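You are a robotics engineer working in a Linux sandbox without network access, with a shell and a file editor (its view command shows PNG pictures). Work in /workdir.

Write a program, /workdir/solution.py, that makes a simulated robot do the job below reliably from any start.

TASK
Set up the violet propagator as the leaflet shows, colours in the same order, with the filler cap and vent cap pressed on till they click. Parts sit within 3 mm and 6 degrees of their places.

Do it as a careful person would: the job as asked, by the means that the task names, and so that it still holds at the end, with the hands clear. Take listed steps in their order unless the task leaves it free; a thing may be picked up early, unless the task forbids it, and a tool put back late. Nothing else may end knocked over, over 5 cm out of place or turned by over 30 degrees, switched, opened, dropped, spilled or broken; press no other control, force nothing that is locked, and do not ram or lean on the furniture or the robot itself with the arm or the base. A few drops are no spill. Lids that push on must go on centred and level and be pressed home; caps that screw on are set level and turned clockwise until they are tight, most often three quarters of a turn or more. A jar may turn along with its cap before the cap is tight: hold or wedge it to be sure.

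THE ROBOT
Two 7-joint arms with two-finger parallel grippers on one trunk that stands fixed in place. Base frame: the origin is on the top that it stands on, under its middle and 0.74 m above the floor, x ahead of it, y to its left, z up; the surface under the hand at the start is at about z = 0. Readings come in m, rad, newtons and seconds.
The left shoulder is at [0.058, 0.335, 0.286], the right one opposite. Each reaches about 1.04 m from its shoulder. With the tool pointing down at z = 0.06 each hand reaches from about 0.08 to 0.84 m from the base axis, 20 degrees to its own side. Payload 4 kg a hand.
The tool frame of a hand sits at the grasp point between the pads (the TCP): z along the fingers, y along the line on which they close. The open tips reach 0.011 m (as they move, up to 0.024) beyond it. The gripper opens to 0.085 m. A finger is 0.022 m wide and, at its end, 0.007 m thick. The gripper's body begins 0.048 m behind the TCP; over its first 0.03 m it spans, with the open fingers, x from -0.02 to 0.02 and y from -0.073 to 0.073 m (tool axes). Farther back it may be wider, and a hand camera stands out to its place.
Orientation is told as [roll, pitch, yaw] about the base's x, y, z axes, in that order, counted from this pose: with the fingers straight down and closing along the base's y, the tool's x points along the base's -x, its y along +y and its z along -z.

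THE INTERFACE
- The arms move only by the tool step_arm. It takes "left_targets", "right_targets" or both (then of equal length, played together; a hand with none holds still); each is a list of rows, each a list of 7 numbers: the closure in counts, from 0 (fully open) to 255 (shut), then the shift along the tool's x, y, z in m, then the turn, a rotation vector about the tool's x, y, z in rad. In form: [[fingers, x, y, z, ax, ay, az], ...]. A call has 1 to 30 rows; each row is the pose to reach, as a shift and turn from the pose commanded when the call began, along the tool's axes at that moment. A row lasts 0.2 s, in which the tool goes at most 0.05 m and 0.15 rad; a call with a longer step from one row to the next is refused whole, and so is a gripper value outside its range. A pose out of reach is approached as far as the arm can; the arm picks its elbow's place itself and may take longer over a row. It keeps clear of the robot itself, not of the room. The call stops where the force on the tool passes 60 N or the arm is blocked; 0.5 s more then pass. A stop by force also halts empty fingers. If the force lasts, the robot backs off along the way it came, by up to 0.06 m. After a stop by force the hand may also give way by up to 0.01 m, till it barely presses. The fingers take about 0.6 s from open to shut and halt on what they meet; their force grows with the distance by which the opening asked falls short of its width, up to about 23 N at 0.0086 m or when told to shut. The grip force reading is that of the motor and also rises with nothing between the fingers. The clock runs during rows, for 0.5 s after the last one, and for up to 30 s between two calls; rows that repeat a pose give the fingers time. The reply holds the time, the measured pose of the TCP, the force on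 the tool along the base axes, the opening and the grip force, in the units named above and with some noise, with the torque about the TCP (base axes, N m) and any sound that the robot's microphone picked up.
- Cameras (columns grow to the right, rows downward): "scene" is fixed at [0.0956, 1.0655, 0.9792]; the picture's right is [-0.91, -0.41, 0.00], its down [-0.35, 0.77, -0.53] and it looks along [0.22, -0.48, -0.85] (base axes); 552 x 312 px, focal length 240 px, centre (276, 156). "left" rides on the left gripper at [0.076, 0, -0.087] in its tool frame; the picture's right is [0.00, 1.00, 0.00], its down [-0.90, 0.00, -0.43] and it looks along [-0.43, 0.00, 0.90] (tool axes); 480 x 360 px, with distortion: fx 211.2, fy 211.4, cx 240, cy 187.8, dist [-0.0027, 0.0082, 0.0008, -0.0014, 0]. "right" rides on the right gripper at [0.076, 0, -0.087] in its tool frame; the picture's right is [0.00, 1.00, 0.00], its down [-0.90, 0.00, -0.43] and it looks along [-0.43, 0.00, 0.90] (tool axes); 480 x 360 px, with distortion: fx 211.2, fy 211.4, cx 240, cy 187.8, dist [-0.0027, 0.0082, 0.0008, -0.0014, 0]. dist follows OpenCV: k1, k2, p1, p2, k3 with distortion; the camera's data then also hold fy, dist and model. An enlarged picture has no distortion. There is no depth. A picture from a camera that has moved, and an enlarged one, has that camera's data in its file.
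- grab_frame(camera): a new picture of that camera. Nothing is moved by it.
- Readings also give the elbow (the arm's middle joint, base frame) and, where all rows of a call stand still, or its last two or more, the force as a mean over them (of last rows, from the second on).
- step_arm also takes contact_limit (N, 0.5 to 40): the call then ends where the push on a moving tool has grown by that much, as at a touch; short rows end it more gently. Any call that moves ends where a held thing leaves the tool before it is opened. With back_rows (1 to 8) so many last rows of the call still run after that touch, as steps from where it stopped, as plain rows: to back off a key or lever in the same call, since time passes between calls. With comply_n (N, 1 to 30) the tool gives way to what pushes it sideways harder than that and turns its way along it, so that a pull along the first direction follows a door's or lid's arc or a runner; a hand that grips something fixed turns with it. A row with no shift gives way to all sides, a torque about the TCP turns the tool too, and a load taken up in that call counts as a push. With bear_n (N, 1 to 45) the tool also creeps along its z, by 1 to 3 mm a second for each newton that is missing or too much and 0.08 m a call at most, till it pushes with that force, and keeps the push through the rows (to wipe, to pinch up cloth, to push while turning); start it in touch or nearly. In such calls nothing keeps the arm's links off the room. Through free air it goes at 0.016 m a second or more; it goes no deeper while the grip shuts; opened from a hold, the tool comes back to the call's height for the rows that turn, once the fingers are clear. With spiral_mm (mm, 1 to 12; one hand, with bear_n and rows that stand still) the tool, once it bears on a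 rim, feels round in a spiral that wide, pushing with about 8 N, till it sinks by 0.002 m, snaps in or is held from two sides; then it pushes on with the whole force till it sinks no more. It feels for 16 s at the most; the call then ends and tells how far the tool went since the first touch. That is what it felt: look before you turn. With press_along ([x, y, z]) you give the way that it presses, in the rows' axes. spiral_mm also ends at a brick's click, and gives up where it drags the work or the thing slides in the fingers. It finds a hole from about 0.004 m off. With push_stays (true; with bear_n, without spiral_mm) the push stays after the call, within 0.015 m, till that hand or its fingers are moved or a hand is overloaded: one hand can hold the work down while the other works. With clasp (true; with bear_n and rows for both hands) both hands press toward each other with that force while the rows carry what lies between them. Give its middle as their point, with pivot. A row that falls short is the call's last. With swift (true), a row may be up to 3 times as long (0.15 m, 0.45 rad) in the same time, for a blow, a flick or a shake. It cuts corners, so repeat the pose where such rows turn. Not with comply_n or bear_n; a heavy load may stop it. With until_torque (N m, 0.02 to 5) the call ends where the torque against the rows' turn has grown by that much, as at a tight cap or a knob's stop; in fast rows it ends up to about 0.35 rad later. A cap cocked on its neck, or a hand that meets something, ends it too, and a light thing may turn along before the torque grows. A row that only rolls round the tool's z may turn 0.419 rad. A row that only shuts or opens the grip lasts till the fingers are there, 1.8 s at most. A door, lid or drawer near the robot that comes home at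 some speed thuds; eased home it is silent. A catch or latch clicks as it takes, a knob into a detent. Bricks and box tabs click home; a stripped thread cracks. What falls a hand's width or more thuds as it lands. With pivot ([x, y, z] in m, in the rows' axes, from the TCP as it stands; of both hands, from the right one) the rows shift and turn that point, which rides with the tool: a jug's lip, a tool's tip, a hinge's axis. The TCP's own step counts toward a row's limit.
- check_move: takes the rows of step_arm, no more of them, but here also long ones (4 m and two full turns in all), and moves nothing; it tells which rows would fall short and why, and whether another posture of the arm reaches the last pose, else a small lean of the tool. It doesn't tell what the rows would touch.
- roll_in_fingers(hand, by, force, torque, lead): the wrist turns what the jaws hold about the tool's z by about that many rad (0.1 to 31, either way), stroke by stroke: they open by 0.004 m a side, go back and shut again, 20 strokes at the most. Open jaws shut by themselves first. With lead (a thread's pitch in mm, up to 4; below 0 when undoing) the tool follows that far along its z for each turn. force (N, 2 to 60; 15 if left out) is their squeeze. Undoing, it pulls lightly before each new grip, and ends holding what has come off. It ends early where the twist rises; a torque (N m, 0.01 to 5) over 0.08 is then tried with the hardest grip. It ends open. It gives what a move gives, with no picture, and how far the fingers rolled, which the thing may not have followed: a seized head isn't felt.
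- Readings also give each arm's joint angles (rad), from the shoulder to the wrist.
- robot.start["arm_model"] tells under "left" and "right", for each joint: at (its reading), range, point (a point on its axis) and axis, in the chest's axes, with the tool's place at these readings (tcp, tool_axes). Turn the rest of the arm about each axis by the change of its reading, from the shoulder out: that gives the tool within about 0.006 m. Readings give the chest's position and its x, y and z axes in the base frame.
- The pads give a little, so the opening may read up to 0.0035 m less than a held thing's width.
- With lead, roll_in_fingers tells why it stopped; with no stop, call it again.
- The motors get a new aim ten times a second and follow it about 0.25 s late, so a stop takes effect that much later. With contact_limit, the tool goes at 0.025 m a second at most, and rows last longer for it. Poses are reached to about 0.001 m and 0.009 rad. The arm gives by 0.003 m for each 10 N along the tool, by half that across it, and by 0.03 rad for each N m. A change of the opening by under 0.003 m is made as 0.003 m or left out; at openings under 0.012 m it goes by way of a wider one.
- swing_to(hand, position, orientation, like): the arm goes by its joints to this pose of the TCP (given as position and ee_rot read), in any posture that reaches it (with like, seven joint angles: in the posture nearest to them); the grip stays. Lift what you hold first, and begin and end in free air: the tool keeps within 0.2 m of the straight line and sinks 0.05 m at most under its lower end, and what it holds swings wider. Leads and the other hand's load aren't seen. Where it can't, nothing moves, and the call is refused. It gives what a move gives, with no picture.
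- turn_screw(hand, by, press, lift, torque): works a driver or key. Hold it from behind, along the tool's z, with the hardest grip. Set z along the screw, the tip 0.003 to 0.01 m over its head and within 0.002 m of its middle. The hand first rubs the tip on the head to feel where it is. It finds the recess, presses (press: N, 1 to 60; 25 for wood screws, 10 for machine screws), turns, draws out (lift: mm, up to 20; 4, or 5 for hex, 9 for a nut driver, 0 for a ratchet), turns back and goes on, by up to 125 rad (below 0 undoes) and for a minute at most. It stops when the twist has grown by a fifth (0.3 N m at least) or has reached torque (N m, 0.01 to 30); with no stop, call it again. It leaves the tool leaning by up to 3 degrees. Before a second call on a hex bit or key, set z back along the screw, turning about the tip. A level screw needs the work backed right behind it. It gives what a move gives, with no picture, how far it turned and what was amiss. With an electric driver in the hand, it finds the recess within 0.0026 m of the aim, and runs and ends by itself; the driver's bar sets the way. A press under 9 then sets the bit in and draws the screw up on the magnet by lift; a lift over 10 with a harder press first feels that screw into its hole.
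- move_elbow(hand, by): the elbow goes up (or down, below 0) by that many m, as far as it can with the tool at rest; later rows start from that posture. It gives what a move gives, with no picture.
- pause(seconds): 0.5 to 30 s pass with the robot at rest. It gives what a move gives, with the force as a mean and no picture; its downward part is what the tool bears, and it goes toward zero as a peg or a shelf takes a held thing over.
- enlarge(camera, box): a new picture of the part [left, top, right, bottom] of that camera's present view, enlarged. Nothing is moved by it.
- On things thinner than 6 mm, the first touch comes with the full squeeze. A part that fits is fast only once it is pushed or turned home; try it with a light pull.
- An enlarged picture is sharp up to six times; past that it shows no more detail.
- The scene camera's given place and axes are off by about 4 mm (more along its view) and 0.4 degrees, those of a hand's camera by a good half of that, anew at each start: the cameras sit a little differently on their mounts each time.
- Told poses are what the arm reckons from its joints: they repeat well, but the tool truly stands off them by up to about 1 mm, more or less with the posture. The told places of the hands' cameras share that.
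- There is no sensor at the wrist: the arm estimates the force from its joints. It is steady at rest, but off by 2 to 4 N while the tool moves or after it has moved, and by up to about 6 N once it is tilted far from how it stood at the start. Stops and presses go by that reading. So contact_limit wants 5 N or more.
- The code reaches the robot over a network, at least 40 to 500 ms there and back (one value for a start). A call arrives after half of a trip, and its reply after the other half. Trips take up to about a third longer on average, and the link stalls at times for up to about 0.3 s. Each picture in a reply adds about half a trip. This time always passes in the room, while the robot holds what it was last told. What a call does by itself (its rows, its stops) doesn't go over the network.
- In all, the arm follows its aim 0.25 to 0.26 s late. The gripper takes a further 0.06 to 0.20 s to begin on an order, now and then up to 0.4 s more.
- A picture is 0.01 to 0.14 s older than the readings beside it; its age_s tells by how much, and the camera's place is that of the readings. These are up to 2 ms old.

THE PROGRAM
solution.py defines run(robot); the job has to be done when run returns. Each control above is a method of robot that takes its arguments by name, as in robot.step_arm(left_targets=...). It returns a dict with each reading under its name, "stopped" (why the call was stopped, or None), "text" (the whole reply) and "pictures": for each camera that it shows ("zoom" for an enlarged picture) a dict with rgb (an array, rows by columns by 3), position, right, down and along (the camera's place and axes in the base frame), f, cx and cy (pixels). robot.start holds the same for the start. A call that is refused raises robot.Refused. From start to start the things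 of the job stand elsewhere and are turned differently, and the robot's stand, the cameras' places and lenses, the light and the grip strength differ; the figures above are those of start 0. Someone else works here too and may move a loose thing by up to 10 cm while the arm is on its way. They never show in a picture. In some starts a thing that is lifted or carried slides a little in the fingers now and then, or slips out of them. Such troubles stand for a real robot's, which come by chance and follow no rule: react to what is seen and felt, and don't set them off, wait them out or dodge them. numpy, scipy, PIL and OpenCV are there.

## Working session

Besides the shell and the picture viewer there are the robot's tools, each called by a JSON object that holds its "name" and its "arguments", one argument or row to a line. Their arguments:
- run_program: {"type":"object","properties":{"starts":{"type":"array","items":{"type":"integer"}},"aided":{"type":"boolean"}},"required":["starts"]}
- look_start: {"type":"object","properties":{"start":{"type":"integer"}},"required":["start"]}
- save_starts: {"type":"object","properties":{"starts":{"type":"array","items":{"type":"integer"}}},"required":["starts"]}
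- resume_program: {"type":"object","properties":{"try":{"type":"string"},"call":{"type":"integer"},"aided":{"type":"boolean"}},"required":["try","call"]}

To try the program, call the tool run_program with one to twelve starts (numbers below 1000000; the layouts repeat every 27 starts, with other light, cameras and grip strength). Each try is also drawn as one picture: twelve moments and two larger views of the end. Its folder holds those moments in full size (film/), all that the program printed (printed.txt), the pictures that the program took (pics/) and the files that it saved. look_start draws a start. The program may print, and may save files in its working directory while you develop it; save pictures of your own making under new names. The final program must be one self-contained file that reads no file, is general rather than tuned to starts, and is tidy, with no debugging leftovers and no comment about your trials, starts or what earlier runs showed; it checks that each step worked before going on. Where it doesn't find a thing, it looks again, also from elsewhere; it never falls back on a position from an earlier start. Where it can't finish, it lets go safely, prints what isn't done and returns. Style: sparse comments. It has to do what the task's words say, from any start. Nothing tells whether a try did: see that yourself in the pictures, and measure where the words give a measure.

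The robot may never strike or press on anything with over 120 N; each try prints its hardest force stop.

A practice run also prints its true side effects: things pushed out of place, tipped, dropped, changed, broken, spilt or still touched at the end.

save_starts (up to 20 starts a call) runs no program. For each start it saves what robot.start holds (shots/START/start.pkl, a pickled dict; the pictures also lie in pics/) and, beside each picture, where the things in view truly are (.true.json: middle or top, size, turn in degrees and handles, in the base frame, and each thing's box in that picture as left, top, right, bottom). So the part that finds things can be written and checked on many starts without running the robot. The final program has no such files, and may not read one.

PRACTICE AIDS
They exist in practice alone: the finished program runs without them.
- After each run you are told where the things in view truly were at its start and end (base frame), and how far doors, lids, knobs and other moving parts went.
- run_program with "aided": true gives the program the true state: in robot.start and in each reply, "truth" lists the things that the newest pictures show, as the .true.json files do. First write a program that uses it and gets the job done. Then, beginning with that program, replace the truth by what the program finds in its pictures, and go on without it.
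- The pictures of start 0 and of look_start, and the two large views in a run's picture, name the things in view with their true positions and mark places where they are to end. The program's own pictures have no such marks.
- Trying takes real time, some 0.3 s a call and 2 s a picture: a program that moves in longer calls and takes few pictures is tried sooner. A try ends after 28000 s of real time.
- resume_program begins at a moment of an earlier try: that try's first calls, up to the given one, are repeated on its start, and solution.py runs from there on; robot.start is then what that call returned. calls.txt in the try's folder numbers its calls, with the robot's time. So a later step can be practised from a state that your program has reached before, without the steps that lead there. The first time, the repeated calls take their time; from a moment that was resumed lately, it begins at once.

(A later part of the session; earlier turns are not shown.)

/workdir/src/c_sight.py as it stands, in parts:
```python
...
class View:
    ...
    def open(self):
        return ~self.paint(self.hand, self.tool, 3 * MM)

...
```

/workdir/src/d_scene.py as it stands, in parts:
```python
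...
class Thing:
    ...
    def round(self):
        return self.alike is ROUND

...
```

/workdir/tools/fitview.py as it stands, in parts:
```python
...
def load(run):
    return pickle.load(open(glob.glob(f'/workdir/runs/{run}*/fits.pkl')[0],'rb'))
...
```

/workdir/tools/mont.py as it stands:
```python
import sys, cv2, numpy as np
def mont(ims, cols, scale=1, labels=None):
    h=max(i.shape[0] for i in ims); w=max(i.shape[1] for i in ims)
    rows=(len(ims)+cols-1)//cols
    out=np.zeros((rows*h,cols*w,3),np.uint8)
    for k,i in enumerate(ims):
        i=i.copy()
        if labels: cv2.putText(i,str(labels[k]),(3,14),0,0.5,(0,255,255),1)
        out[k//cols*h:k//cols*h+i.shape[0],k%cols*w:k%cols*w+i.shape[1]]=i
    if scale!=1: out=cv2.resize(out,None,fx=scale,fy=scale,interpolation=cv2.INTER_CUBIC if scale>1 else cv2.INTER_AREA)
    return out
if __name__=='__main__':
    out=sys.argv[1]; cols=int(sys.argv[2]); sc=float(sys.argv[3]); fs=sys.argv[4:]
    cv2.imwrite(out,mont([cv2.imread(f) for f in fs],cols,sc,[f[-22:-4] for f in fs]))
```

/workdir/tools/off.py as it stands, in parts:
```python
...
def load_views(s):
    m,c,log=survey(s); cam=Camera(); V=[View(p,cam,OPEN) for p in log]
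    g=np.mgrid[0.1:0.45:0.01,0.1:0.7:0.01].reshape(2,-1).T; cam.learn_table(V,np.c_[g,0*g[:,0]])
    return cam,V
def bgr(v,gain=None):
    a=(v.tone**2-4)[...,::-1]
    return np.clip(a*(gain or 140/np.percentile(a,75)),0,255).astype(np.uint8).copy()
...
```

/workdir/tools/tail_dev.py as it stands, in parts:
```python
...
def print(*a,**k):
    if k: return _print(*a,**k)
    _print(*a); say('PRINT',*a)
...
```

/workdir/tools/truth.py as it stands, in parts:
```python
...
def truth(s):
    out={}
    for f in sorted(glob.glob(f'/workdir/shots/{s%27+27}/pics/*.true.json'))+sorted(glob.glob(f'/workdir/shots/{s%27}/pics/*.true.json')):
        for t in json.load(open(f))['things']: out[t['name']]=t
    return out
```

```bash
cd /workdir; cat src/f_job.py
```

```text
# ---------------------------------------------------------------- the job

PITCHES = (0, 0.15, -0.15, 0.3, -0.3, 0.45, -0.45, 0.6, -0.6, 0.75, -0.75)
NUDGES = np.array([(0, 0, 0), (0, 0, 0), (0, 2, 0), (0, -2, 0), (2, 0, 0), (-2, 0, 0)])


class Job:
    def __init__(self, robot):
        self.robot, self.scene = robot, Scene()
        self.arms = [Arm(robot, "left"), Arm(robot, "right")]
        self.survey_views = []
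        for arm in self.arms:
            self.scene.visited += [arm.body(arm.joints)[:, :2], ring(*arm.kin.shoulder[:2] / MM, 200, 0)[:, :2]]

    def other(self, arm):
        return self.arms[arm is self.arms[0]]

    def room(self, arm, *left_out):
        return Room(self.scene, arm, self.other(arm), left_out + (arm.held,))

    def parking(self, arm):
        bearing = 1.1 * (arm.name == "left")
        return tool(arm.kin.around(bearing, 0.22, 0.45), bearing + np.pi + np.copysign(1.5, arm.kin.side))

    def park(self, arm):
        if gap(arm.pose, self.parking(arm)) > 0.02:
            self.room(arm).travel(self.parking(arm))

    # ------------------------------------------------------------ finding things

    def sweep(self, arm):
        """Pictures from all round an arm's foot."""
        views, bearings = [], np.radians([95, 63, 31, -1, -30, -58]) * arm.kin.side
        stops = [(bearing, 0.05) for bearing in np.linspace(bearings[-1], bearings[0], 5)]
        for bearing, pitch in stops + [(bearing, 0.75) for bearing in bearings]:
            pose = tool(arm.kin.around(bearing, 0.31, 0.36), bearing + np.pi, pitch)
            self.scene.visited.append(apply(pose, hand_points(85)[::50])[:, :2])
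            try:
                self.room(arm).travel(pose)
                views.append(arm.look())
            except Trouble:
                self.scene.visited.pop()
        spots = np.mgrid[0.1:0.4:0.01, -0.3:0.3:0.01, 0:1].reshape(3, -1).T + arm.kin.shoulder * (0, 1, 0)
        arm.camera.learn_table(views, spots)
        return views

    def survey(self):
        scene, arm = self.scene, self.arms[0]
        self.park(self.other(arm))
        self.survey_views = views = self.sweep(arm)
        scene.leaflets = leaflets_among(raised_points(views))
        centre = np.array([0.3, 0.35, 0])
        for thing in scene.things.values():
            if thing.shape not in (LABEL, STAND):
                fits = scene.search(thing, views, centre, 0.85)
                if fits:
                    scene.place(thing, fits[0].pose)
        scene.search_labels(views, centre, 0.85)
        scene.search_clutter(views, [cone(*each.kin.shoulder[:2] / MM, 55, 0, 55, 340) for each in self.arms])
        scene["trough"].rides = "trough"
        self.calibrate(arm)
        self.find_front(arm)
        self.read_labels(arm)

    def calibrate(self, arm):
        """Fits the camera's seat on the hand to views of the holder from three sides."""
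        holder, views, yaws = self.scene["holder"], [], []
        for _ in range(3):
            room = self.room(arm)
            room.travel(room.viewpoint(holder.middle, 0.22, lambda pose: sum(
                2 * max(0, np.cos(yaw_of(pose) - yaw)) for yaw in yaws)))
            yaws.append(yaw_of(arm.pose))
            views += arm.look_over([apply(holder.pose, rect(0, 0, 75, 45, 40))])
        fit = Fit(HOLDER, holder.colour, holder.pose, (0.02, 0.02, 0.2 * MM, 0.001, 0.001, 0.2),
                  self.scene.blockers(holder, holder.pose), level(holder.pose, holder.foot))
        fit.refine(views, np.geomspace(6 * MM, 0.5 * MM, 8), arm.camera)
        self.scene.place(holder, fit.pose)
        arm.camera.calibrated = True

    def find_front(self, arm):
        """Turns the trough's frame so that its white plate is on the -y side."""
        trough, room = self.scene["trough"], self.room(arm)

        def slant(pose):
            sight = apply(inv(trough.pose) @ pose, MOUNT[:3, 3]) - (0, 0, 0.02)
            return 4 * abs(0.7 - abs(sight[1]) / norm(sight)) + 2 * abs(sight[0]) / norm(sight)

        room.travel(room.viewpoint(trough.middle, 0.3, slant))
        view = arm.look(trough.corners)
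        self.scene.place(trough, self.scene.fit(trough, trough.pose, [view], 5 * MM).pose)
        if apply(inv(trough.pose), view.eye)[1] > 0:
            trough.pose = trough.pose @ flat(0, 0, 0, np.pi)
        plate = apply(trough.pose, np.mgrid[-24:25:4, -60.5:-60, 15:28:3].reshape(3, -1).T * MM)
        plate = plate[view.shows(plate, self.scene.blockers(trough, trough.pose))]
        if np.mean(view.at(view.colours["green"], plate)) > 0.6:
            trough.pose = trough.pose @ flat(0, 0, 0, np.pi)

    def read_labels(self, arm):
        stand, room = self.scene["stand"], self.room(arm)

        def slant(pose):
            sight = apply(inv(stand.pose) @ pose, MOUNT[:3, 3]) - (0, 0, 0.04)
            return 4 * abs(0.6 - abs(sight[1]) / norm(sight)) + 2 * abs(sight[0]) / norm(sight)

        room.travel(room.viewpoint(stand.middle + UP * 0.03, 0.25, slant))
        self.scene.search_labels([arm.look(apply(stand.pose, rect(0, 0, 140, 50, 40)))], stand.middle, 0.2)

    def follow(self, thing, views):
        """Measures a thing afresh in the whole view and the enlarged ones; gives how far it has moved."""
        scene, before = self.scene, thing.pose
        fits = [scene.fit(thing, thing.pose, views, 5 * MM)]
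        if fits[0].score < 0.3:
            fits += [scene.fit(thing, fit.pose, views, 2 * MM) for fit in scene.search(thing, views[:1], thing.middle, 0.15)]
        fit = max(fits, key=lambda fit: fit.score)
        if fit.score < 0.1:
            raise Lost(thing)
        scene.place(thing, thing.nearest(fit.pose))
        return gap(before, thing.pose)

    def seek(self, thing):
        """Looks for a thing from several sides of where it last was."""
        arm = next((arm for arm in self.arms if arm.held), None) or min(
            self.arms, key=lambda arm: gap(arm.pose, thing.pose) + (not arm.camera.calibrated))
        centre, yaws, views = thing.middle * (1, 1, 0), [], []
        thing.pose = None
        for _ in range(3):
            room = self.room(arm)
            room.travel(room.viewpoint(centre, 0.36, lambda pose: sum(
                2 * max(0, np.cos(yaw_of(pose) - yaw)) for yaw in yaws)))
            yaws.append(yaw_of(arm.pose))
            views.append(arm.look())
            fits = self.scene.search(thing, views, centre, 0.35)
            if fits and fits[0].score > 0.1:
                thing.pose = fits[0].pose
                return
        raise Trouble(f"the {thing.name} is nowhere to be seen")

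    # ------------------------------------------------------------ taking a part

    def options(self, room, thing, pose, grasp, lift):
        widths = [thing.width * MM, thing.width * MM + 6 * MM]
        tools = [pose @ flat(0, 0, 0, angle) @ grasp for angle in thing.alike]
        rated = [(*room.rate(each, widths, lift), each) for each in tools]
        return [entry for entry in rated if entry[0] < np.inf]

    def plan(self, thing, goal):
        """The arm, and the tool's pose on the thing, that best take it to goal."""
        best, plan = np.inf, None
        for arm in self.arms:
            other = self.other(arm)
            joints, other.joints = other.joints, other.kin.posture(self.parking(other))
            room = self.room(arm, thing)
            other.joints = joints
            for pitch, yaw in itertools.product(PITCHES, thing.grasps):
                base = 2.5 * abs(pitch) - 0.7 * pitch + 3 * (arm.name == "right") + 2 * np.cos(yaw) ** 2 * (thing.shape is DOME)
                if base >= best:
                    continue
                grasp = thing.grasp(yaw, pitch)
                picks = self.options(room, thing, thing.pose, grasp, thing.overhead)
                puts = picks and self.options(room, thing, goal, grasp, thing.clear * MM)
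                for (pick_cost, start, pick), (put_cost, end, _) in itertools.product(picks, puts):
                    cost = base + pick_cost + put_cost + 0.15 * abs(end[6] - start[6]) + 0.08 * abs(start[6] - arm.joints[6])
                    if cost < best:
                        best, plan = cost, (arm, inv(thing.pose) @ pick)
        return plan

    def approach(self, thing):
        """Brings an open hand over the part; gives the arm and the tool's pose on the part."""
        for _ in range(4):
            plan = self.plan(thing, self.scene.seat(thing))
            if not plan:
                raise Trouble(f"no arm can bring the {thing.name} to its place")
            arm, grasp = plan
            self.park(self.other(arm))
            if not arm.camera.calibrated:
                self.sweep(arm)
                self.calibrate(arm)
            room = self.room(arm, thing)
            spread = next((extra for extra in (0.02, 0.014, 0.01)
                           if room.rate(thing.pose @ grasp, [thing.width * MM + extra], 0)[0] < 3), 0.006)
            arm.open_to(thing.width * MM + spread)
            self.room(arm).travel(shifted(thing.pose @ grasp, UP * thing.overhead))
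            if self.follow(thing, arm.look_over([thing.handle])) < 8 * MM:
                return arm, thing.pose @ grasp
        raise Trouble(f"the {thing.name} does not stay in one place")

    def take(self, thing):
        arm, target = self.approach(thing)
        spread = arm.width
        arm.go(shifted(target, UP * (thing.overhead - 0.012)))
        arm.go(target, 0.005, contact_limit=8)
        if not arm.stopped:
            view = arm.look(thing.handle)
            fit = self.scene.fit(thing, thing.pose, [view], 4 * MM)
            if gap(fit.pose, thing.pose) < 4 * MM and fit.score > 0.05:
                arm.open_to(0)
        if not max(thing.width * MM - 4.5 * MM, 0.8 * MM) < arm.width < thing.width * MM + 2 * MM:
            arm.open_to(spread)
            arm.rise(thing.overhead)
            raise Trouble(f"the fingers did not get round the {thing.name}")
        arm.held, arm.grip, thing.rides, thing.held = thing, inv(view.tool) @ fit.pose, None, True
        arm.grip[1, 3] -= apply(arm.grip, np.array(thing.pinch) * MM)[1]
        if thing.shape is LABEL:
            arm.grip[:3, :3] = turn(np.cross(arm.grip[:3, 1], (0, np.sign(arm.grip[1, 1]), 0))) @ arm.grip[:3, :3]
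            arm.grip[1, 3] = 0
        arm.rise(0.035, 0.008)
        thing.pose = arm.pose @ arm.grip
        self.check_grip(arm, [arm.look(thing.corners)], 3 * MM)
        return arm

    def check_grip(self, arm, views, reach=1 * MM):
        """Measures how the held part sits in the fingers, and whether it has slid."""
        thing, hand = arm.held, views[-1].tool
        pose = hand @ arm.grip
        loose = np.array((3 * MM, 0.6 * MM, 2 * MM, 0.01, 0.05, 0.01) if thing.shape is LABEL else
                         (3 * MM, 1 * MM, 3 * MM, 0.02, 0.08, 0.04))
        fit, slid = (self.scene.fit(thing, pose, views, span, tuple(loose * span / (3 * MM)), pose, hand[:3, :3])
                     for span in (reach, 7 * MM))
        if slid.score > 1.3 * fit.score + 0.05:
            fit = slid
        arm.grip, thing.pose = inv(hand) @ fit.pose, fit.pose

    # ------------------------------------------------------------ setting it in

    def focus(self, arm, thing):
        """The spots at which the held part and its seat are seen best."""
        shape, seat, held = thing.shape, self.scene.seat(thing), arm.pose @ arm.grip
        if shape.length > 0.2:
            ends = [rect(side * (shape.high[0] / MM - 10), 0, 20, 62, 0) for side in (-1, 1)]
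            seat = shifted(seat, UP * thing.entry * MM) @ flat(0, 0, 0, np.pi * (seat[:3, 0] @ held[:3, 0] < 0))
            top = UP * 0.04 * (shape is HOLDER)
            return [np.vstack([apply(held, end + top), apply(seat, end)]) for end in ends] + [thing.handle]
        around = apply(seat, shape.corners + np.sign(shape.corners) * (0.012, 0.012, 0))
        return [np.vstack([around[around[:, 2] < seat[2, 3] + (thing.entry + 2) * MM], apply(held, shape.corners)])]

    def check_support(self, thing, views, reach):
        scene, support = self.scene, self.scene[thing.support]
        if support.shape is DOME:
            support.pose = scene.fit(support, support.pose, views, 3 * MM, KNOWN, shape=NECK).pose
        else:
            scene.place(support, scene.fit(support, support.pose, views, reach, KNOWN).pose)

    def bring(self, arm, thing):
        """Carries the part over its seat; gives the turn at which it is to go in, and the tool's pose."""
        scene = self.scene
        guide = scene["trough" if thing.support == "dome" else thing.support]
        for _ in range(4):
            room = self.room(arm)
            options = self.options(room, thing, scene.seat(thing), inv(arm.grip), thing.clear * MM)
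            if not options:
                raise Trouble(f"the {thing.name} cannot be set in as it is held")
            target = min(options, key=lambda entry: entry[0] + 0.15 * abs(entry[1][6] - arm.joints[6]))[2]
            turned = inv(scene.seat(thing)) @ target @ arm.grip
            room.travel(shifted(target, UP * thing.clear * MM))
            thing.pose = arm.pose @ arm.grip
            views = arm.look_over(self.focus(arm, thing))
            self.check_grip(arm, views[1:])
            if self.follow(guide, views) < 8 * MM:
                self.check_support(thing, views[1:], 1 * MM)
                return turned, views[-1].tool
        raise Trouble(f"the {guide.name} does not stay in one place")

    def line_up(self, arm, thing, nudge):
        """Steps down to just over the seat, correcting by what the camera shows; gives the height left."""
        turned, hand = self.bring(arm, thing)
        foot = thing.shape.corners[thing.shape.corners[:, 2] < thing.shape.low[2] + 1 * MM]
        for attempt in range(7):
            seat = self.scene.seat(thing) @ frame(nudge) @ turned
            off = apply(inv(seat) @ hand @ arm.grip, foot) - foot
            height, aside = off[:, 2].min(), np.abs(off[:, :2]).max(0)
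            if height < (thing.entry + 6) * MM and np.all(aside < np.array(thing.play) * MM * (1 + attempt / 2)):
                return off[:, 2].mean()
            hover = 1.0 if (thing.entry + 2.7) * MM < height < (thing.entry + 7) * MM else 4.0
            arm.step(inv(hand) @ shifted(seat, UP * (thing.entry + hover) * MM) @ inv(arm.grip), 0.006)
            thing.pose = arm.pose @ arm.grip
            if thing.blind:
                views = [arm.look()]
            else:
                views = [arm.look(points) for points in self.focus(arm, thing)[:2]]
                self.check_grip(arm, views)
                self.check_support(thing, views, 2 * MM)
            hand = views[-1].tool
        raise Trouble(f"the {thing.name} cannot be lined up")

    @staticmethod
    def lower(arm, height):
        """Goes down till the held part bears on something; gives the height that is left."""
        floor = arm.pose[2, 3] - height
        if height > 0.02:
            arm.rise(0.008 - height, 0.004, contact_limit=6)
        if not arm.stopped:
            arm.rise(floor - 4 * MM - arm.pose[2, 3], 0.0012, contact_limit=6)
        return arm.pose[2, 3] - floor

    @staticmethod
    def press(arm, force):
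        arm.rise(-0.02, 0.0012, contact_limit=force)
        return "snap" in arm.text or "click" in arm.text

    @staticmethod
    def release(arm):
        thing = arm.held
        thing.pose = arm.pose @ arm.grip
        arm.held, thing.held = None, False
        arm.open_to(thing.width * MM + 6 * MM)
        arm.rise(thing.overhead, 0.01)

    def set_in(self, arm, thing):
        for nudge in NUDGES:
            left = self.lower(arm, self.line_up(arm, thing, nudge * np.array([*thing.play, 0]) * MM))
            if left < thing.home * MM:
                break
            arm.rise(thing.clear * MM - left, 0.008)
        else:
            raise Trouble(f"the {thing.name} does not go in")
        if thing.clicks and not (self.press(arm, 30) or self.press(arm, 38)):
            arm.rise(thing.clear * MM, 0.008)
            raise Trouble(f"the {thing.name} did not click")
        self.release(arm)
        seat = self.scene.seat(thing)
        thing.pose, thing.rides = thing.nearest(seat), "trough"
        thing.foot = self.scene[thing.support].foot + thing.seat[2] * MM
        thing.done = True
        self.check_seat(arm, thing)

    def check_seat(self, arm, thing):
        """Whether the part, now let go, sits in its place."""
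        scene = self.scene
        views = [arm.look(thing.corners)] + [arm.look(thing.handle)] * (thing.shape is DOME)
        if thing.shape.length < 0.2:
            self.check_support(thing, views, 2 * MM)
        seat = thing.nearest(scene.seat(thing))
        fit = scene.fit(thing, seat, views, 3 * MM, SEATED, seat)
        if thing.shape is DOME:
            thing.pose = level(fit.pose, thing.foot)
        return fit.score > 0.15 and norm(fit.strayed()[:3]) < 4 * MM and tilt_of(fit.pose) < 0.15

    def install(self, thing):
        for _ in range(3):
            try:
                return self.set_in(next((arm for arm in self.arms if arm.held), None) or self.take(thing), thing)
            except Lost as lost:
                print(lost)
                self.seek(lost.thing)
            except Trouble as trouble:
                print(trouble)
                for arm in self.arms:
                    if arm.dropped:
                        thing.pose, thing.held, arm.held = level(arm.pose @ arm.grip, 0), False, None
                        self.seek(thing)
        raise Trouble(f"the {thing.name} could not be put in its place")

    def run(self):
        self.survey()
        self.assemble()

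    def assemble(self):
        for thing in self.scene.things.values():
            if thing.support and not thing.done:
                self.install(thing)
        for arm in self.arms:
            self.park(arm)


def run(robot):
    Job(robot).run()
```

```bash
cd /workdir; cat tools/tail_dev.py tools/build.sh tools/brief.sh tools/seg.sh tools/fitview.py tools/t_refit.py tools/state.py tools/pic.py tools/truth.py
```

```text
# ======== development only ========
import re, pickle, os, time, traceback
LOG={'n':0,'views':[],'calls':0}
def F(a,k=1): return np.array2string(np.array(a)*1.0,precision=k,suppress_small=True,separator=',').replace(' ','')
def PD(a,b):
    d=inv(a)@b; return F(d[:3,3]/MM)+F(np.degrees(turn_of(d)))
LOGF=open('log.txt','w'); _print=print
def print(*a,**k):
    if k: return _print(*a,**k)
    _print(*a); say('PRINT',*a)
def say(*a): print('%4d %6.1f'%(LOG['calls'],LOG.get('t',0)),*a,file=LOGF,flush=True)
_note=Arm.note
def note(s,r):
    _note(s,r); LOG['t']=r['t']
Arm.note=note
_call=Arm.call
def call(s,control,**k):
    p0=s.pose
    try: _call(s,control,**k)
    except s.robot.Refused as e: say('   REFUSED',e,F(s.joints,2),k.get('like') and F(k['like'],2),F(s.pose[:3,3],3),k.get('position') and F(k['position'],3)); raise
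    except Trouble as e: say('   STOP',control,F(p0[:3,3]/MM),F(s.pose[:3,3]/MM),'w %.1f'%(s.width/MM),*[l for l in s.text.splitlines() if 'heard' in l]); raise
    finally: LOG['calls']+=1
    opts={a:b for a,b in k.items() if a not in('left_targets','right_targets','hand','position','orientation','like')}
    snd=[l for l in s.text.splitlines() if any(w in l.lower() for w in ('click','thud','sound','heard','crack','snap'))]
    if opts or s.stopped or snd: say('   ',s.name[0],control,opts,'moved',F((s.pose-p0)[:3,3]/MM),'z %.1f'%(s.pose[2,3]/MM),'F',F(s.force),'w %.1f'%(s.width/MM),re.sub(r'stopped in row (\d+) .*the force on the tool changed.*',r'TOUCH\1',s.stopped or '')[:200],*snd)
Arm.call=call
_look=Arm.look
def look(s,points=None):
    v=_look(s,points); LOG['calls']+=1; v.id=LOG['calls']; return v
Arm.look=look
_vinit=View.__init__
def vinit(s,picture,camera,width):
    _vinit(s,picture,camera,width); s.raw=(picture,width)
View.__init__=vinit
def keep(f,views,p,reach):
    LOG['views'].append(([v.id for v in views],[v.raw for v in views],views[0].camera.fix.copy(),views[0].camera.table,[k for k,x in globals().items() if x is f.shape][0]+'/'+str(f.colour),p,f.pose,f.rest,f.firmness,reach,f.blockers and [([x.corners for x in b[0]],b[1],b[2]) for b in f.blockers]))
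_settle,_refine=Fit.settle,Fit.refine
def settle(f,views,reach):
    p=f.pose; _settle(f,views,reach)
    if len(views)<8: keep(f,views,p,reach)
def refine(f,views,reaches,camera=None):
    p=f.pose; _refine(f,views,reaches,camera)
    if camera: keep(f,views,p,reaches[0]); say('  calib#%d'%(len(LOG['views'])-1),F(camera.fix[:3,3]/MM),F(turn_of(camera.fix)*1e3),'sup %.2f'%f.support)
Fit.settle,Fit.refine=settle,refine
_fit=Scene.fit
def fit(s,thing,pose,views,*a,**k):
    f=_fit(s,thing,pose,views,*a,**k)
    if len(views)<8:
        rel=' seat '+PD(s.seat(thing),f.pose) if thing.support and s[thing.support].pose is not None and gap(s.seat(thing),f.pose)<.09 else ''
        say('  fit#%d'%(len(LOG['views'])-1),thing.name,'sup %.2f col %.2f'%(f.support,f.share),'at',F(f.pose[:3,3]/MM),'%.1f'%np.degrees(yaw_of(f.pose)),'chg',PD(pose,f.pose),rel)
    return f
Scene.fit=fit
_lower=Job.lower
def lower(arm,h):
    r=_lower(arm,h); say('  LEFT %.1f of %.1f'%(r/MM,h/MM),arm.held.name); return r
Job.lower=staticmethod(lower)
_cs=Job.check_seat
def cs(s,arm,t):
    r=_cs(s,arm,t); say('  SEAT',t.name,r); return r
Job.check_seat=cs
_cg=Job.check_grip
def cg(s,arm,*a):
    g=arm.grip; _cg(s,arm,*a); d=arm.grip@inv(g); p=np.array(arm.held.pinch)*MM; say('  GRIP',arm.held.name,F((apply(arm.grip,p)-apply(g,p))/MM),F(np.degrees(turn_of(d))))
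Job.check_grip=cg
_sweep=Job.sweep
def sweep(s,arm):
    V=_sweep(s,arm)
    if not os.path.exists('survey.pkl'): pickle.dump((s.robot.start.get('arm_model'),None,[v.raw[0] for v in V]),open('survey.pkl','wb'))
    return V
Job.sweep=sweep
_plan=Job.plan
def plan(s,thing,goal):
    t=time.process_time(); p=_plan(s,thing,goal)
    say('PLAN',thing.name,p and (p[0].name,'yaw %.0f'%np.degrees(yaw_of(thing.pose@p[1])),'tilt %.0f'%(180-np.degrees(tilt_of(p[1])))),'%.1fs'%(time.process_time()-t))
    return p
Job.plan=plan
def wrap_state(name):
    old=getattr(Job,name)
    def new(s,*a,**k):
        r=old(s,*a,**k)
        st=dict(things={n:{k:getattr(t,k) for k in ('pose','rides','foot','held','done')} for n,t in s.scene.things.items()},scene={k:getattr(s.scene,k) for k in ('leaflets','clutter','visited')},
            arms=[dict(cam=vars(a.camera),closure=a.closure,held=a.held and a.held.name,grip=a.grip,joints=a.joints,width=a.width) for a in s.arms],model=s.robot.start.get('arm_model'))
        pickle.dump(st,open('state%03d.pkl'%LOG['calls'],'wb')); say('STATE after',name,*[x.name for x in a if isinstance(x,Thing)])
        return r
    setattr(Job,name,new)
for _n in ('survey','take','set_in'): wrap_state(_n)
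def restore(job,st):
    for n,d in st['things'].items(): vars(job.scene[n]).update(d)
    vars(job.scene).update(st['scene'])
    for a,d in zip(job.arms,st['arms']):
        vars(a.camera).update(d['cam']); a.closure=d['closure']; a.held=d['held'] and job.scene[d['held']]; a.grip=d['grip']
def run(robot):
    try:
        if RESUME: robot.start.setdefault('arm_model',RESUME['model']); LOG['calls']=RESUME['calls']
        job=Job(robot)
        if RESUME: restore(job,RESUME)
        MAIN(job)
    except Exception: say(traceback.format_exc()); _print(traceback.format_exc()[-160:])
    pickle.dump(LOG['views'],open('fits.pkl','wb'))
RESUME=None
def MAIN(job): job.assemble() if RESUME else job.run()
#!/bin/bash
# build.sh final | dev [main.py] [state.pkl]
cd /workdir
cat src/[a-f]_*.py > solution.py
if [ "$1" = dev ]; then
  cat tools/tail_dev.py >> solution.py
  [ -n "$2" ] && [ "$2" != - ] && cat "$2" >> solution.py
  [ -n "$3" ] && python3 - "$3" >> solution.py <<'P'
import sys,base64,re
f=sys.argv[1]
print("import base64\nRESUME=pickle.loads(base64.b64decode(%r)); RESUME['calls']=%d"%(base64.b64encode(open(f,'rb').read()).decode(),int(re.findall(r'state(\d+)',f)[0])))
P
fi
python3 -c "import ast;ast.parse(open('solution.py').read())" && wc -l solution.py
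#!/bin/bash
# brief.sh RUNPREFIX : one block per try
for d in /workdir/runs/$1*; do python3 - $d <<'P'
import sys,re
d=sys.argv[1]; L=open(d+'/log.txt').read().splitlines(); out=[]; left=[]
for l in L:
    s=re.sub(' +',' ',l).strip()
    if m:=re.search(r'LEFT (\S+) of \S+ (.*)',s): left.append(''.join(w[:2] for w in m[2].split())+':'+m[1])
    elif m:=re.search(r'GRIP (.*) \[(.*)\] \[(.*)\]',s):
        a=max(abs(float(x)) for x in m[2].split(',')); b=max(abs(float(x)) for x in m[3].split(','))
        if a>2 or b>3: out.append(s)
    elif re.search(r'PRINT|REFUSED|STOP|Error|Trouble:|SEAT.*False|passed its',s) or ('heard' in s and 'snap' not in s): out.append(s[:170])
    elif 'PLAN' in s and ('right' in s or 'None' in s): out.append(s)
print('==',d.split('/')[-1],[l.split()[1] for l in L if re.match(r' *\d+ +\d+\.\d ',l)][-1],'s',' '.join(left)); print(*out[:int(sys.argv[2]) if len(sys.argv)>2 else 14],sep='\n') if out else 0
P
done
#!/bin/bash
# seg.sh RUN from to [grep -v pattern]
awk -v a=$2 -v b=$3 '$1+0>=a && $1+0<=b' /workdir/runs/$1*/log.txt | grep -vE "${4:-@@}" | sed -E "s/ +/ /g; s/l step_arm \{'contact_limit': /lim/; s/stopped in row//" | cut -d' ' -f2,4- | cut -c1-${5:-150}
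"""fitview.py run k [k...] : draws logged fits -> v/f.png"""
import sys
from off import *
def load(run):
    return pickle.load(open(glob.glob(f'/workdir/runs/{run}*/fits.pkl')[0],'rb'))
def mk(entry):
    ids,raws,fix,table,name,p0,p1,rest,firm,reach,bl=entry
    cam=Camera(); cam.fix,cam.table=fix,table
    V=[View(p,cam,w) for p,w in raws]
    B=[([Solid(c[:len(c)//2],c[len(c)//2:]) for c in cs],pose,g) for cs,pose,g in bl or []]
    name,_,col=name.partition('/'); col=None if col in('','None') else col
    f=Fit(globals()[name],col,p1,(1,)*6,B,rest); f.firmness=firm; f.start=p0; f.reach=reach
    return V,f
if __name__=='__main__':
    L=load(sys.argv[1]); ims=[]
    for k in sys.argv[2:]:
        c=k.endswith('c'); V,f=mk(L[int(k.rstrip('c'))])
        for v in V: ims.append(cv2.resize(draw(v,[f],classes(v) if c else None),(480,360),interpolation=cv2.INTER_AREA))
    while len(ims)%3 and len(ims)>3: ims.append(ims[0]*0)
    cv2.imwrite('/workdir/v/f.png',np.vstack([np.hstack(ims[i:i+3]) for i in range(0,len(ims),3)]))
"""t_refit.py RUN [k..]: refit logged fits from perturbed starts; shows scatter"""
import sys,re,time
from fitview import *
run=sys.argv[1]; L=load(run); log=open(glob.glob(f'/workdir/runs/{run}*/log.txt')[0]).read()
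names={int(k):n for k,n in re.findall(r'fit#(\d+) (.*?) sup',log)}
K={t.name:t for t in kit()}
ims=[]; rng=np.random.default_rng(1)
def F(a,k=1): return np.array2string(np.array(a)*1.0,precision=k,suppress_small=True,separator=',').replace(' ','')
ks=list(map(int,sys.argv[2:])); T=[]
for k in ks or names:
    V,f=mk(L[k]); old=f.pose; f.colour=K[names[k]].colour; res=[]
    for j in range(4):
        f.pose=f.start
        if j:
            a=rng.uniform(0,7); f.move(np.r_[.4*f.reach*np.cos(a),.4*f.reach*np.sin(a),0,0,0,rng.uniform(-.6,.6)*f.reach/f.shape.length])
        t=time.time(); f.settle(V,f.reach); T.append(time.time()-t); res.append((f.support,f.pose))
    def d(a,b):
        if K[names[k]].round: p=np.array([[0,0,f.shape.low[2]],[0,0,f.shape.high[2]]])
        else:
            p=f.shape.edge_points(apply(inv(a),V[-1].eye),.004)[0]; m=V[-1].shows(apply(a,p),f.blockers); p=p[m] if m.any() else p
        return norm(apply(a,p)-apply(b,p),axis=1).max()/MM
    best=max(res,key=lambda r:r[0]); sc=[d(best[1],r[1]) for r in res]; f.pose=res[0][1]
    if ks or max(sc)>.8 or d(best[1],old)>1.5: print(k,names[k],'sup',F([r[0] for r in res],2),'scatter',F(sc),'vs old %.1f'%d(best[1],old),F(f.pose[:3,3]/MM),'%.1f'%np.degrees(yaw_of(f.pose)))
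    if ks: ims.append(cv2.resize(draw(V[-1],[f]),(480,360),interpolation=cv2.INTER_AREA))
print('time %.2f'%np.mean(T))
if ks: cv2.imwrite('/workdir/v/f.png',mont(ims,3))
import sys
from off import *
class Fake:
    class Refused(Exception): pass
    def __init__(s,start): s.start=start
def load_job(run,n=None):
    d=glob.glob(f'/workdir/runs/{run}*')[0]; s=int(d.split('start')[-1])
    f=sorted(glob.glob(d+'/state*.pkl'))[-1] if n is None else d+'/state%03d.pkl'%n
    st=pickle.load(open(f,'rb'))
    start=pickle.load(open(f'/workdir/shots/{s if s<39 else s%27}/start.pkl','rb')); start['arm_model']=st['model'] or start['arm_model']
    job=Job(Fake(start))
    for n,x in st['things'].items(): vars(job.scene[n]).update(x)
    vars(job.scene).update(st['scene'])
    for a,x in zip(job.arms,st['arms']):
        vars(a.camera).update(x['cam']); a.closure=x['closure']; a.held=x['held'] and job.scene[x['held']]; a.grip=x['grip']
        if 'joints' in x: a.joints,a.width=x['joints'],x['width']; a.pose=a.kin.forward(a.joints)[0]
    return job
def map_of(job,arm=0):
    r=job.room(job.arms[arm]); h=r.heights[0][600:1700,700:2500]
    im=cv2.applyColorMap(np.clip(h*1.5,0,255).astype(np.uint8),cv2.COLORMAP_TURBO); im[h==0]=30
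    g=np.mgrid[0:1100:10,0:1800:10].reshape(2,-1).T; p=(g+(600,700))*MM+r.CORNER
    for u in g[(p@r.walls[:,:2].T+r.walls[:,2]).max(1)>0]: im[u[0]:u[0]+4,u[1]:u[1]+4]=140
    return cv2.resize(im[::-1,::-1],None,fx=.36,fy=.36,interpolation=cv2.INTER_AREA)
if __name__=='__main__':
    cv2.imwrite('/workdir/v/f.png',mont([map_of(load_job(r)) for r in sys.argv[1:]],2,1,sys.argv[1:]))
"""pic.py RUN k[:x0,y0,x1,y1][r] ... raw/overlay picture of the last view of fit k, large"""
import sys
from fitview import *
def raw(v,gain=None):
    return np.asarray(v.rawrgb)[...,::-1].copy()
def show(run,specs,cols=2,size=(720,540)):
    L=load(run); ims=[]
    for a in specs:
        plain=a.endswith('r'); a=a.rstrip('r'); ks,_,b=a.partition(':'); ks=[int(k) for k in ks.split('+')]
        V,f=mk(L[ks[0]]); v=V[-1]; rgb=np.asarray(L[ks[0]][1][-1][0]['rgb'],np.float32)[...,::-1]
        h,w=rgb.shape[:2]; x0,y0,x1,y1=[float(t) for t in b.split(',')] if b else (0,0,1,1)
        k=size[0]/((x1-x0)*w); im=cv2.warpAffine(np.clip(rgb*150/np.percentile(rgb,75),0,255).astype(np.uint8),np.array([[k,0,-x0*w*k+(k-1)/2],[0,k,-y0*h*k+(k-1)/2]]),size,flags=cv2.INTER_CUBIC)
        for j,kk in enumerate([] if plain else ks):
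            f=mk(L[kk])[1]
            p,_=f.shape.edge_points(apply(inv(f.pose),v.eye),max(9/k*norm(f.pose[:3,3]-v.eye)/v.f,.3*MM)); p=apply(f.pose,p); p=p[v.shows(p,f.blockers)]
            for u in (v.project(p)-(x0*w,y0*h))*k+(k-1)/2: cv2.circle(im,tuple(np.round(u*16).astype(int)),12,[(255,255,0),(0,0,255)][j],-1,cv2.LINE_AA,4)
        ims.append(im)
    cv2.imwrite('/workdir/v/f.png',mont(ims,min(cols,len(ims))))
if __name__=='__main__': show(sys.argv[1],sys.argv[2:])
import json,glob,numpy as np
def truth(s):
    out={}
    for f in sorted(glob.glob(f'/workdir/shots/{s%27+27}/pics/*.true.json'))+sorted(glob.glob(f'/workdir/shots/{s%27}/pics/*.true.json')):
        for t in json.load(open(f))['things']: out[t['name']]=t
    return out
```

```bash
cd /workdir; cat tools/off.py; ls runs | tail -12; tools/seg.sh 021_start118 120 160 | head -70; ls runs/021_start118
```

```text
import sys,pickle,glob,os
sys.path.insert(0,'/workdir/tools')
from truth import truth
from mont import mont
for f in sorted(glob.glob('/workdir/src/[a-f]_*.py')): exec(compile(open(f).read(),f,'exec'),globals())
SURV=[0,4,7,9,12,16,21,23,24,25]
NAMES={'trough':'water trough','holder':'pot holder','dome':'clear dome','filler cap':'filler cap','vent cap':'vent cap',**{c+' pot':c+' pot' for c in ORDER},**{c+' label':c+' plant label' for c in ORDER}}
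def tpose(t): return flat(*t['centre'][:2],t['foot_top_z'][0],np.radians(t['yaw']))
def survey(s): return pickle.load(open(glob.glob(f'/workdir/runs/*_start{s}/survey.pkl')[-1],'rb'))
def load_views(s):
    m,c,log=survey(s); cam=Camera(); V=[View(p,cam,OPEN) for p in log]
    g=np.mgrid[0.1:0.45:0.01,0.1:0.7:0.01].reshape(2,-1).T; cam.learn_table(V,np.c_[g,0*g[:,0]])
    return cam,V
def bgr(v,gain=None):
    a=(v.tone**2-4)[...,::-1]
    return np.clip(a*(gain or 140/np.percentile(a,75)),0,255).astype(np.uint8).copy()
def classes(v):
    im=np.zeros(v.tone.shape,np.uint8)
    for k,c in dict(wood=(60,90,120),grey=(90,90,90),green=(0,160,0),blue=(255,60,0),purple=(200,0,130),pink=(200,150,255),red=(0,0,255),yellow=(0,255,255)).items(): im[v.colours[k]]=c
    im[~v.open]//=4
    return im
def draw(v,fits,im=None):
    im=bgr(v) if im is None else im
    for f in fits:
        d=norm(f.pose[:3,3]-v.eye)
        p,a=f.shape.edge_points(apply(inv(f.pose),v.eye),max(5*d/v.f,.5*MM)); p=apply(f.pose,p)
        p=p[v.shows(p,f.blockers)]
        for u in v.project(p): cv2.circle(im,tuple(np.round(u*16).astype(int)),11,(255,255,0),-1,cv2.LINE_AA,4)
    return im
017_start4
017_start5
017_start6
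018_start4
019_start3
020_start4
021_start115
021_start116
021_start117
021_start118
021_start119
021_start121
124 fit#38 blue pot sup 0.87 col 0.92 at [328.2,481.2,66.8] 165.8 chg [0.3,-0.2,0.][-0.2,-0.3,-0.] seat [0.5,-0.2,55.][0.2,-0.4,74.9]
124 fit#39 blue pot sup 0.88 col 0.92 at [328.2,481.2,66.8] 164.4 chg [0.3,-0.2,0.][-0.2,-0.3,-1.4] seat [0.5,-0.2,55.][0.2,-0.4,73.5]
124 GRIP blue pot [0.1,0.,-0.] [0.1,0.4,0.]
124 fit#40 holder sup 0.78 col 1.00 at [342.4,527.6,4.9] 90.8 chg [-1.2,-1.1,-0.1][-0.2,-0.1,-0.] seat [-1.2,-1.1,0.4][-0.3,-0.,-0.]
124 fit#41 holder sup 0.79 col 1.00 at [342.4,527.5,4.8] 90.8 chg [-0.1,0.,-0.1][0.1,-0.,-0.] seat [-0.1,0.,0.2][-0.1,-0.,-0.]
126 fit#42 blue pot sup 0.87 col 0.91 at [328.7,479.8,51.3] 165.7 chg [0.,-0.1,0.1][-0.,-0.,-0.] seat [0.5,0.4,39.8][-0.3,-0.,74.9]
126 fit#43 blue pot sup 0.87 col 0.91 at [328.7,479.8,51.3] 165.1 chg [0.,-0.1,0.1][-0.,-0.,-0.6] seat [0.5,0.4,39.8][-0.4,-0.,74.3]
126 GRIP blue pot [0.1,0.,-0.1] [0.,0.,0.]
126 fit#44 holder sup 0.78 col 1.00 at [342.3,527.9,4.8] 90.8 chg [0.4,0.1,0.][-0.,0.,-0.] seat [0.4,0.1,0.3][-0.1,-0.,-0.]
127 lim6} moved [0.5,0.5,-32.] z 79.0 F [-2.9,0.5,-0.9] w 51.6 
128 lim6} moved [0.4,0.1,-6.9] z 72.1 F [-3.1,0.4,-0.2] w 51.6 TOUCH10
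128 LEFT 0.9 of 39.8 blue pot
132 fit#45 holder sup 0.83 col 1.00 at [342.,527.7,3.9] 90.8 chg [-0.2,0.3,-0.9][0.,-0.,0.] seat [-0.2,0.3,-0.7][-0.1,-0.,0.]
132 fit#46 blue pot sup 0.95 col 0.88 at [328.4,479.8,12.5] 165.4 chg [0.4,-0.3,1.9][0.4,0.,-0.4] seat [0.4,0.3,1.9][0.3,0.3,74.6]
132 SEAT blue pot True
132 STATE after set_in blue pot
132 PLAN yellow pot ('left', 'yaw 174', 'tilt 17') 1.3s
134 PRINT the left arm finds no free way
134 PLAN yellow pot ('left', 'yaw 174', 'tilt 17') 1.2s
143 fit#47 yellow pot sup 0.11 col 0.01 at [-343.6,81.9,-0.] 171.7 chg [-5.5,-2.4,-0.][-0.,-0.,-2.1] 
143 fit#48 yellow pot sup 0.15 col 0.05 at [-421.5,82.6,-0.] 174.7 chg [0.7,3.9,-0.][0.,-0.,-0.2] 
143 fit#49 yellow pot sup 0.11 col 0.07 at [-421.,81.2,0.] 177.7 chg [-0.7,1.4,0.][-0.,0.,2.9] 
143 PRINT the yellow pot is not where it was
145 fit#50 yellow pot sup 0.25 col 0.08 at [-456.,119.2,-0.] 177.3 chg [-0.7,-14.6,-0.][-0.,-0.,-0.7] 
148 fit#51 yellow pot sup 0.19 col 0.10 at [-158.8,181.3,0.] 87.8 chg [-1.5,-3.5,0.][0.,0.,-1.2] 
148 fit#52 yellow pot sup 0.28 col 0.07 at [-582.4,123.4,0.] 176.7 chg [-3.,-2.6,0.][-0.,0.,-0.9] 
148 fit#53 yellow pot sup 0.26 col 0.06 at [-464.1,104.8,0.] 179.7 chg [6.9,0.,0.][0.,-0.,1.6] 
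148 REFUSED it found no way there; nothing moved [2.22,-0.02,-0.21,2.25,-0.36,0.46,0.61] [2.07,0.5,0.,1.53,-0.5,1.3,2.04] [-0.258,0.118,0.243] [-0.28,
155 fit#54 yellow pot sup 0.19 col 0.10 at [-158.8,181.3,0.] 87.8 chg [-1.5,-3.5,0.][0.,0.,-1.2] 
155 fit#55 yellow pot sup 0.28 col 0.08 at [-609.4,123.2,-0.] 179.9 chg [-4.4,-7.8,-0.][-0.,0.,2.3] 
155 fit#56 yellow pot sup 0.09 col 0.17 at [-205.2,157.3,0.] 170.9 chg [0.9,2.7,0.][-0.,-0.,-0.1] 
155 Traceback (most recent call last):
calls.txt
film
film.png
fits.pkl
log.txt
pics
printed.txt
solution.py
state044.pkl
state055.pkl
state068.pkl
state084.pkl
state095.pkl
state107.pkl
state119.pkl
state132.pkl
survey.pkl
```

```bash
cd /workdir/tools; cat show_survey.py t_find.py; python3 - <<'P'
from off import *
st=pickle.load(open('/workdir/runs/021_start118/state044.pkl','rb'))
for n,t in st['things'].items(): print(n, None if t['pose'] is None else np.round(t['pose'][:3,3],3))
for n,t in truth(118).items(): print(n,np.round(t['centre'],3))
cam,V=load_views(118)
cv2.imwrite('/workdir/v/f.png',mont([bgr(v) for v in V],4,.8))
P
```

```text
import sys,pickle,cv2,numpy as np
sys.path.insert(0,'tools')
from mont import mont
for s in sys.argv[1:]:
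    m,c,log=pickle.load(open(f'runs/011_start{s}/survey.pkl','rb'))
    ims=[p['rgb'][...,::-1] for p in log]
    st=pickle.load(open(f'shots/{s}/start.pkl','rb'))
    ims.append(cv2.resize(st['pictures']['scene']['rgb'][...,::-1],(480,271)))
    cv2.imwrite(f'v/sv{s}.png',mont(ims,4,0.9,list(range(12))))
import sys,time
from off import *
def dpose(thing,pose,t):
    tp=tpose(t); d=(pose[:2,3]-tp[:2,3])/MM
    y=0 if thing.round else np.degrees(wrap((yaw_of(pose)-yaw_of(tp))*len(thing.alike))/len(thing.alike))
    return norm(d),y
for s in map(int,sys.argv[1:]):
    t0=time.time(); cam,V=load_views(s); T=truth(s); T={**{n:dict(centre=[0,0,0],foot_top_z=[0,0],yaw=0) for n in NAMES.values()},**T}; sc=Scene(); sc.leaflets=leaflets_among(raised_points(V)); c=np.array([.3,.35,0]); out=[]
    for th in sc.things.values():
        if th.shape in (LABEL,STAND): continue
        fits=sc.search(th,V,c,.85)
        if not fits: out.append(th.name+' NONE'); continue
        sc.place(th,fits[0].pose); d,y=dpose(th,th.pose,T[NAMES[th.name]])
        alt=[f.score for f in fits[1:] if gap(f.pose,fits[0].pose)>.03]
        out.append('%s %.0f/%.0f %.2f%s'%(th.name[:3],d,y,fits[0].score,'(%.2f)'%alt[0] if alt else '')+('!!!' if d>12 or abs(y)>5 else ''))
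    ok=sc.search_labels(V,c,.85)
    out.append('lab '+(str([round(dpose(sc[k+' label'],sc[k+' label'].pose,T[k+' plant label'])[0]) for k in ORDER]) if ok else 'NONE'))
    print(s,'|'.join(out),'%.0fs'%(time.time()-t0))
trough [ 0.338  0.527 -0.   ]
holder [0.306 0.838 0.   ]
pink pot [ 0.223  0.552 -0.   ]
blue pot [0.373 0.094 0.   ]
yellow pot [-0.349  0.08   0.   ]
purple pot [0.143 0.421 0.001]
pink label [0.248 0.237 0.008]
blue label [0.217 0.311 0.008]
yellow label [0.263 0.2   0.008]
purple label [0.232 0.274 0.008]
filler cap [0.145 0.563 0.   ]
dome [ 0.216  0.965 -0.   ]
vent cap [0.054 0.752 0.001]
stand [0.24  0.256 0.   ]
water trough [0.34  0.527 0.024]
pot holder [0.307 0.838 0.034]
pink pot [0.223 0.553 0.037]
pink plant label [0.249 0.237 0.03 ]
blue pot [0.374 0.092 0.037]
blue plant label [0.218 0.311 0.03 ]
yellow pot [0.249 0.123 0.037]
yellow plant label [0.264 0.2   0.03 ]
purple pot [0.144 0.422 0.037]
purple plant label [0.232 0.274 0.03 ]
clear dome [0.217 0.969 0.048]
filler cap [0.144 0.563 0.008]
vent cap [0.053 0.754 0.007]
propagator leaflet [0.531 0.55  0.133]
hanger hook [0.295 0.015 0.071]
hook block [0.295 0.015 0.01 ]
```

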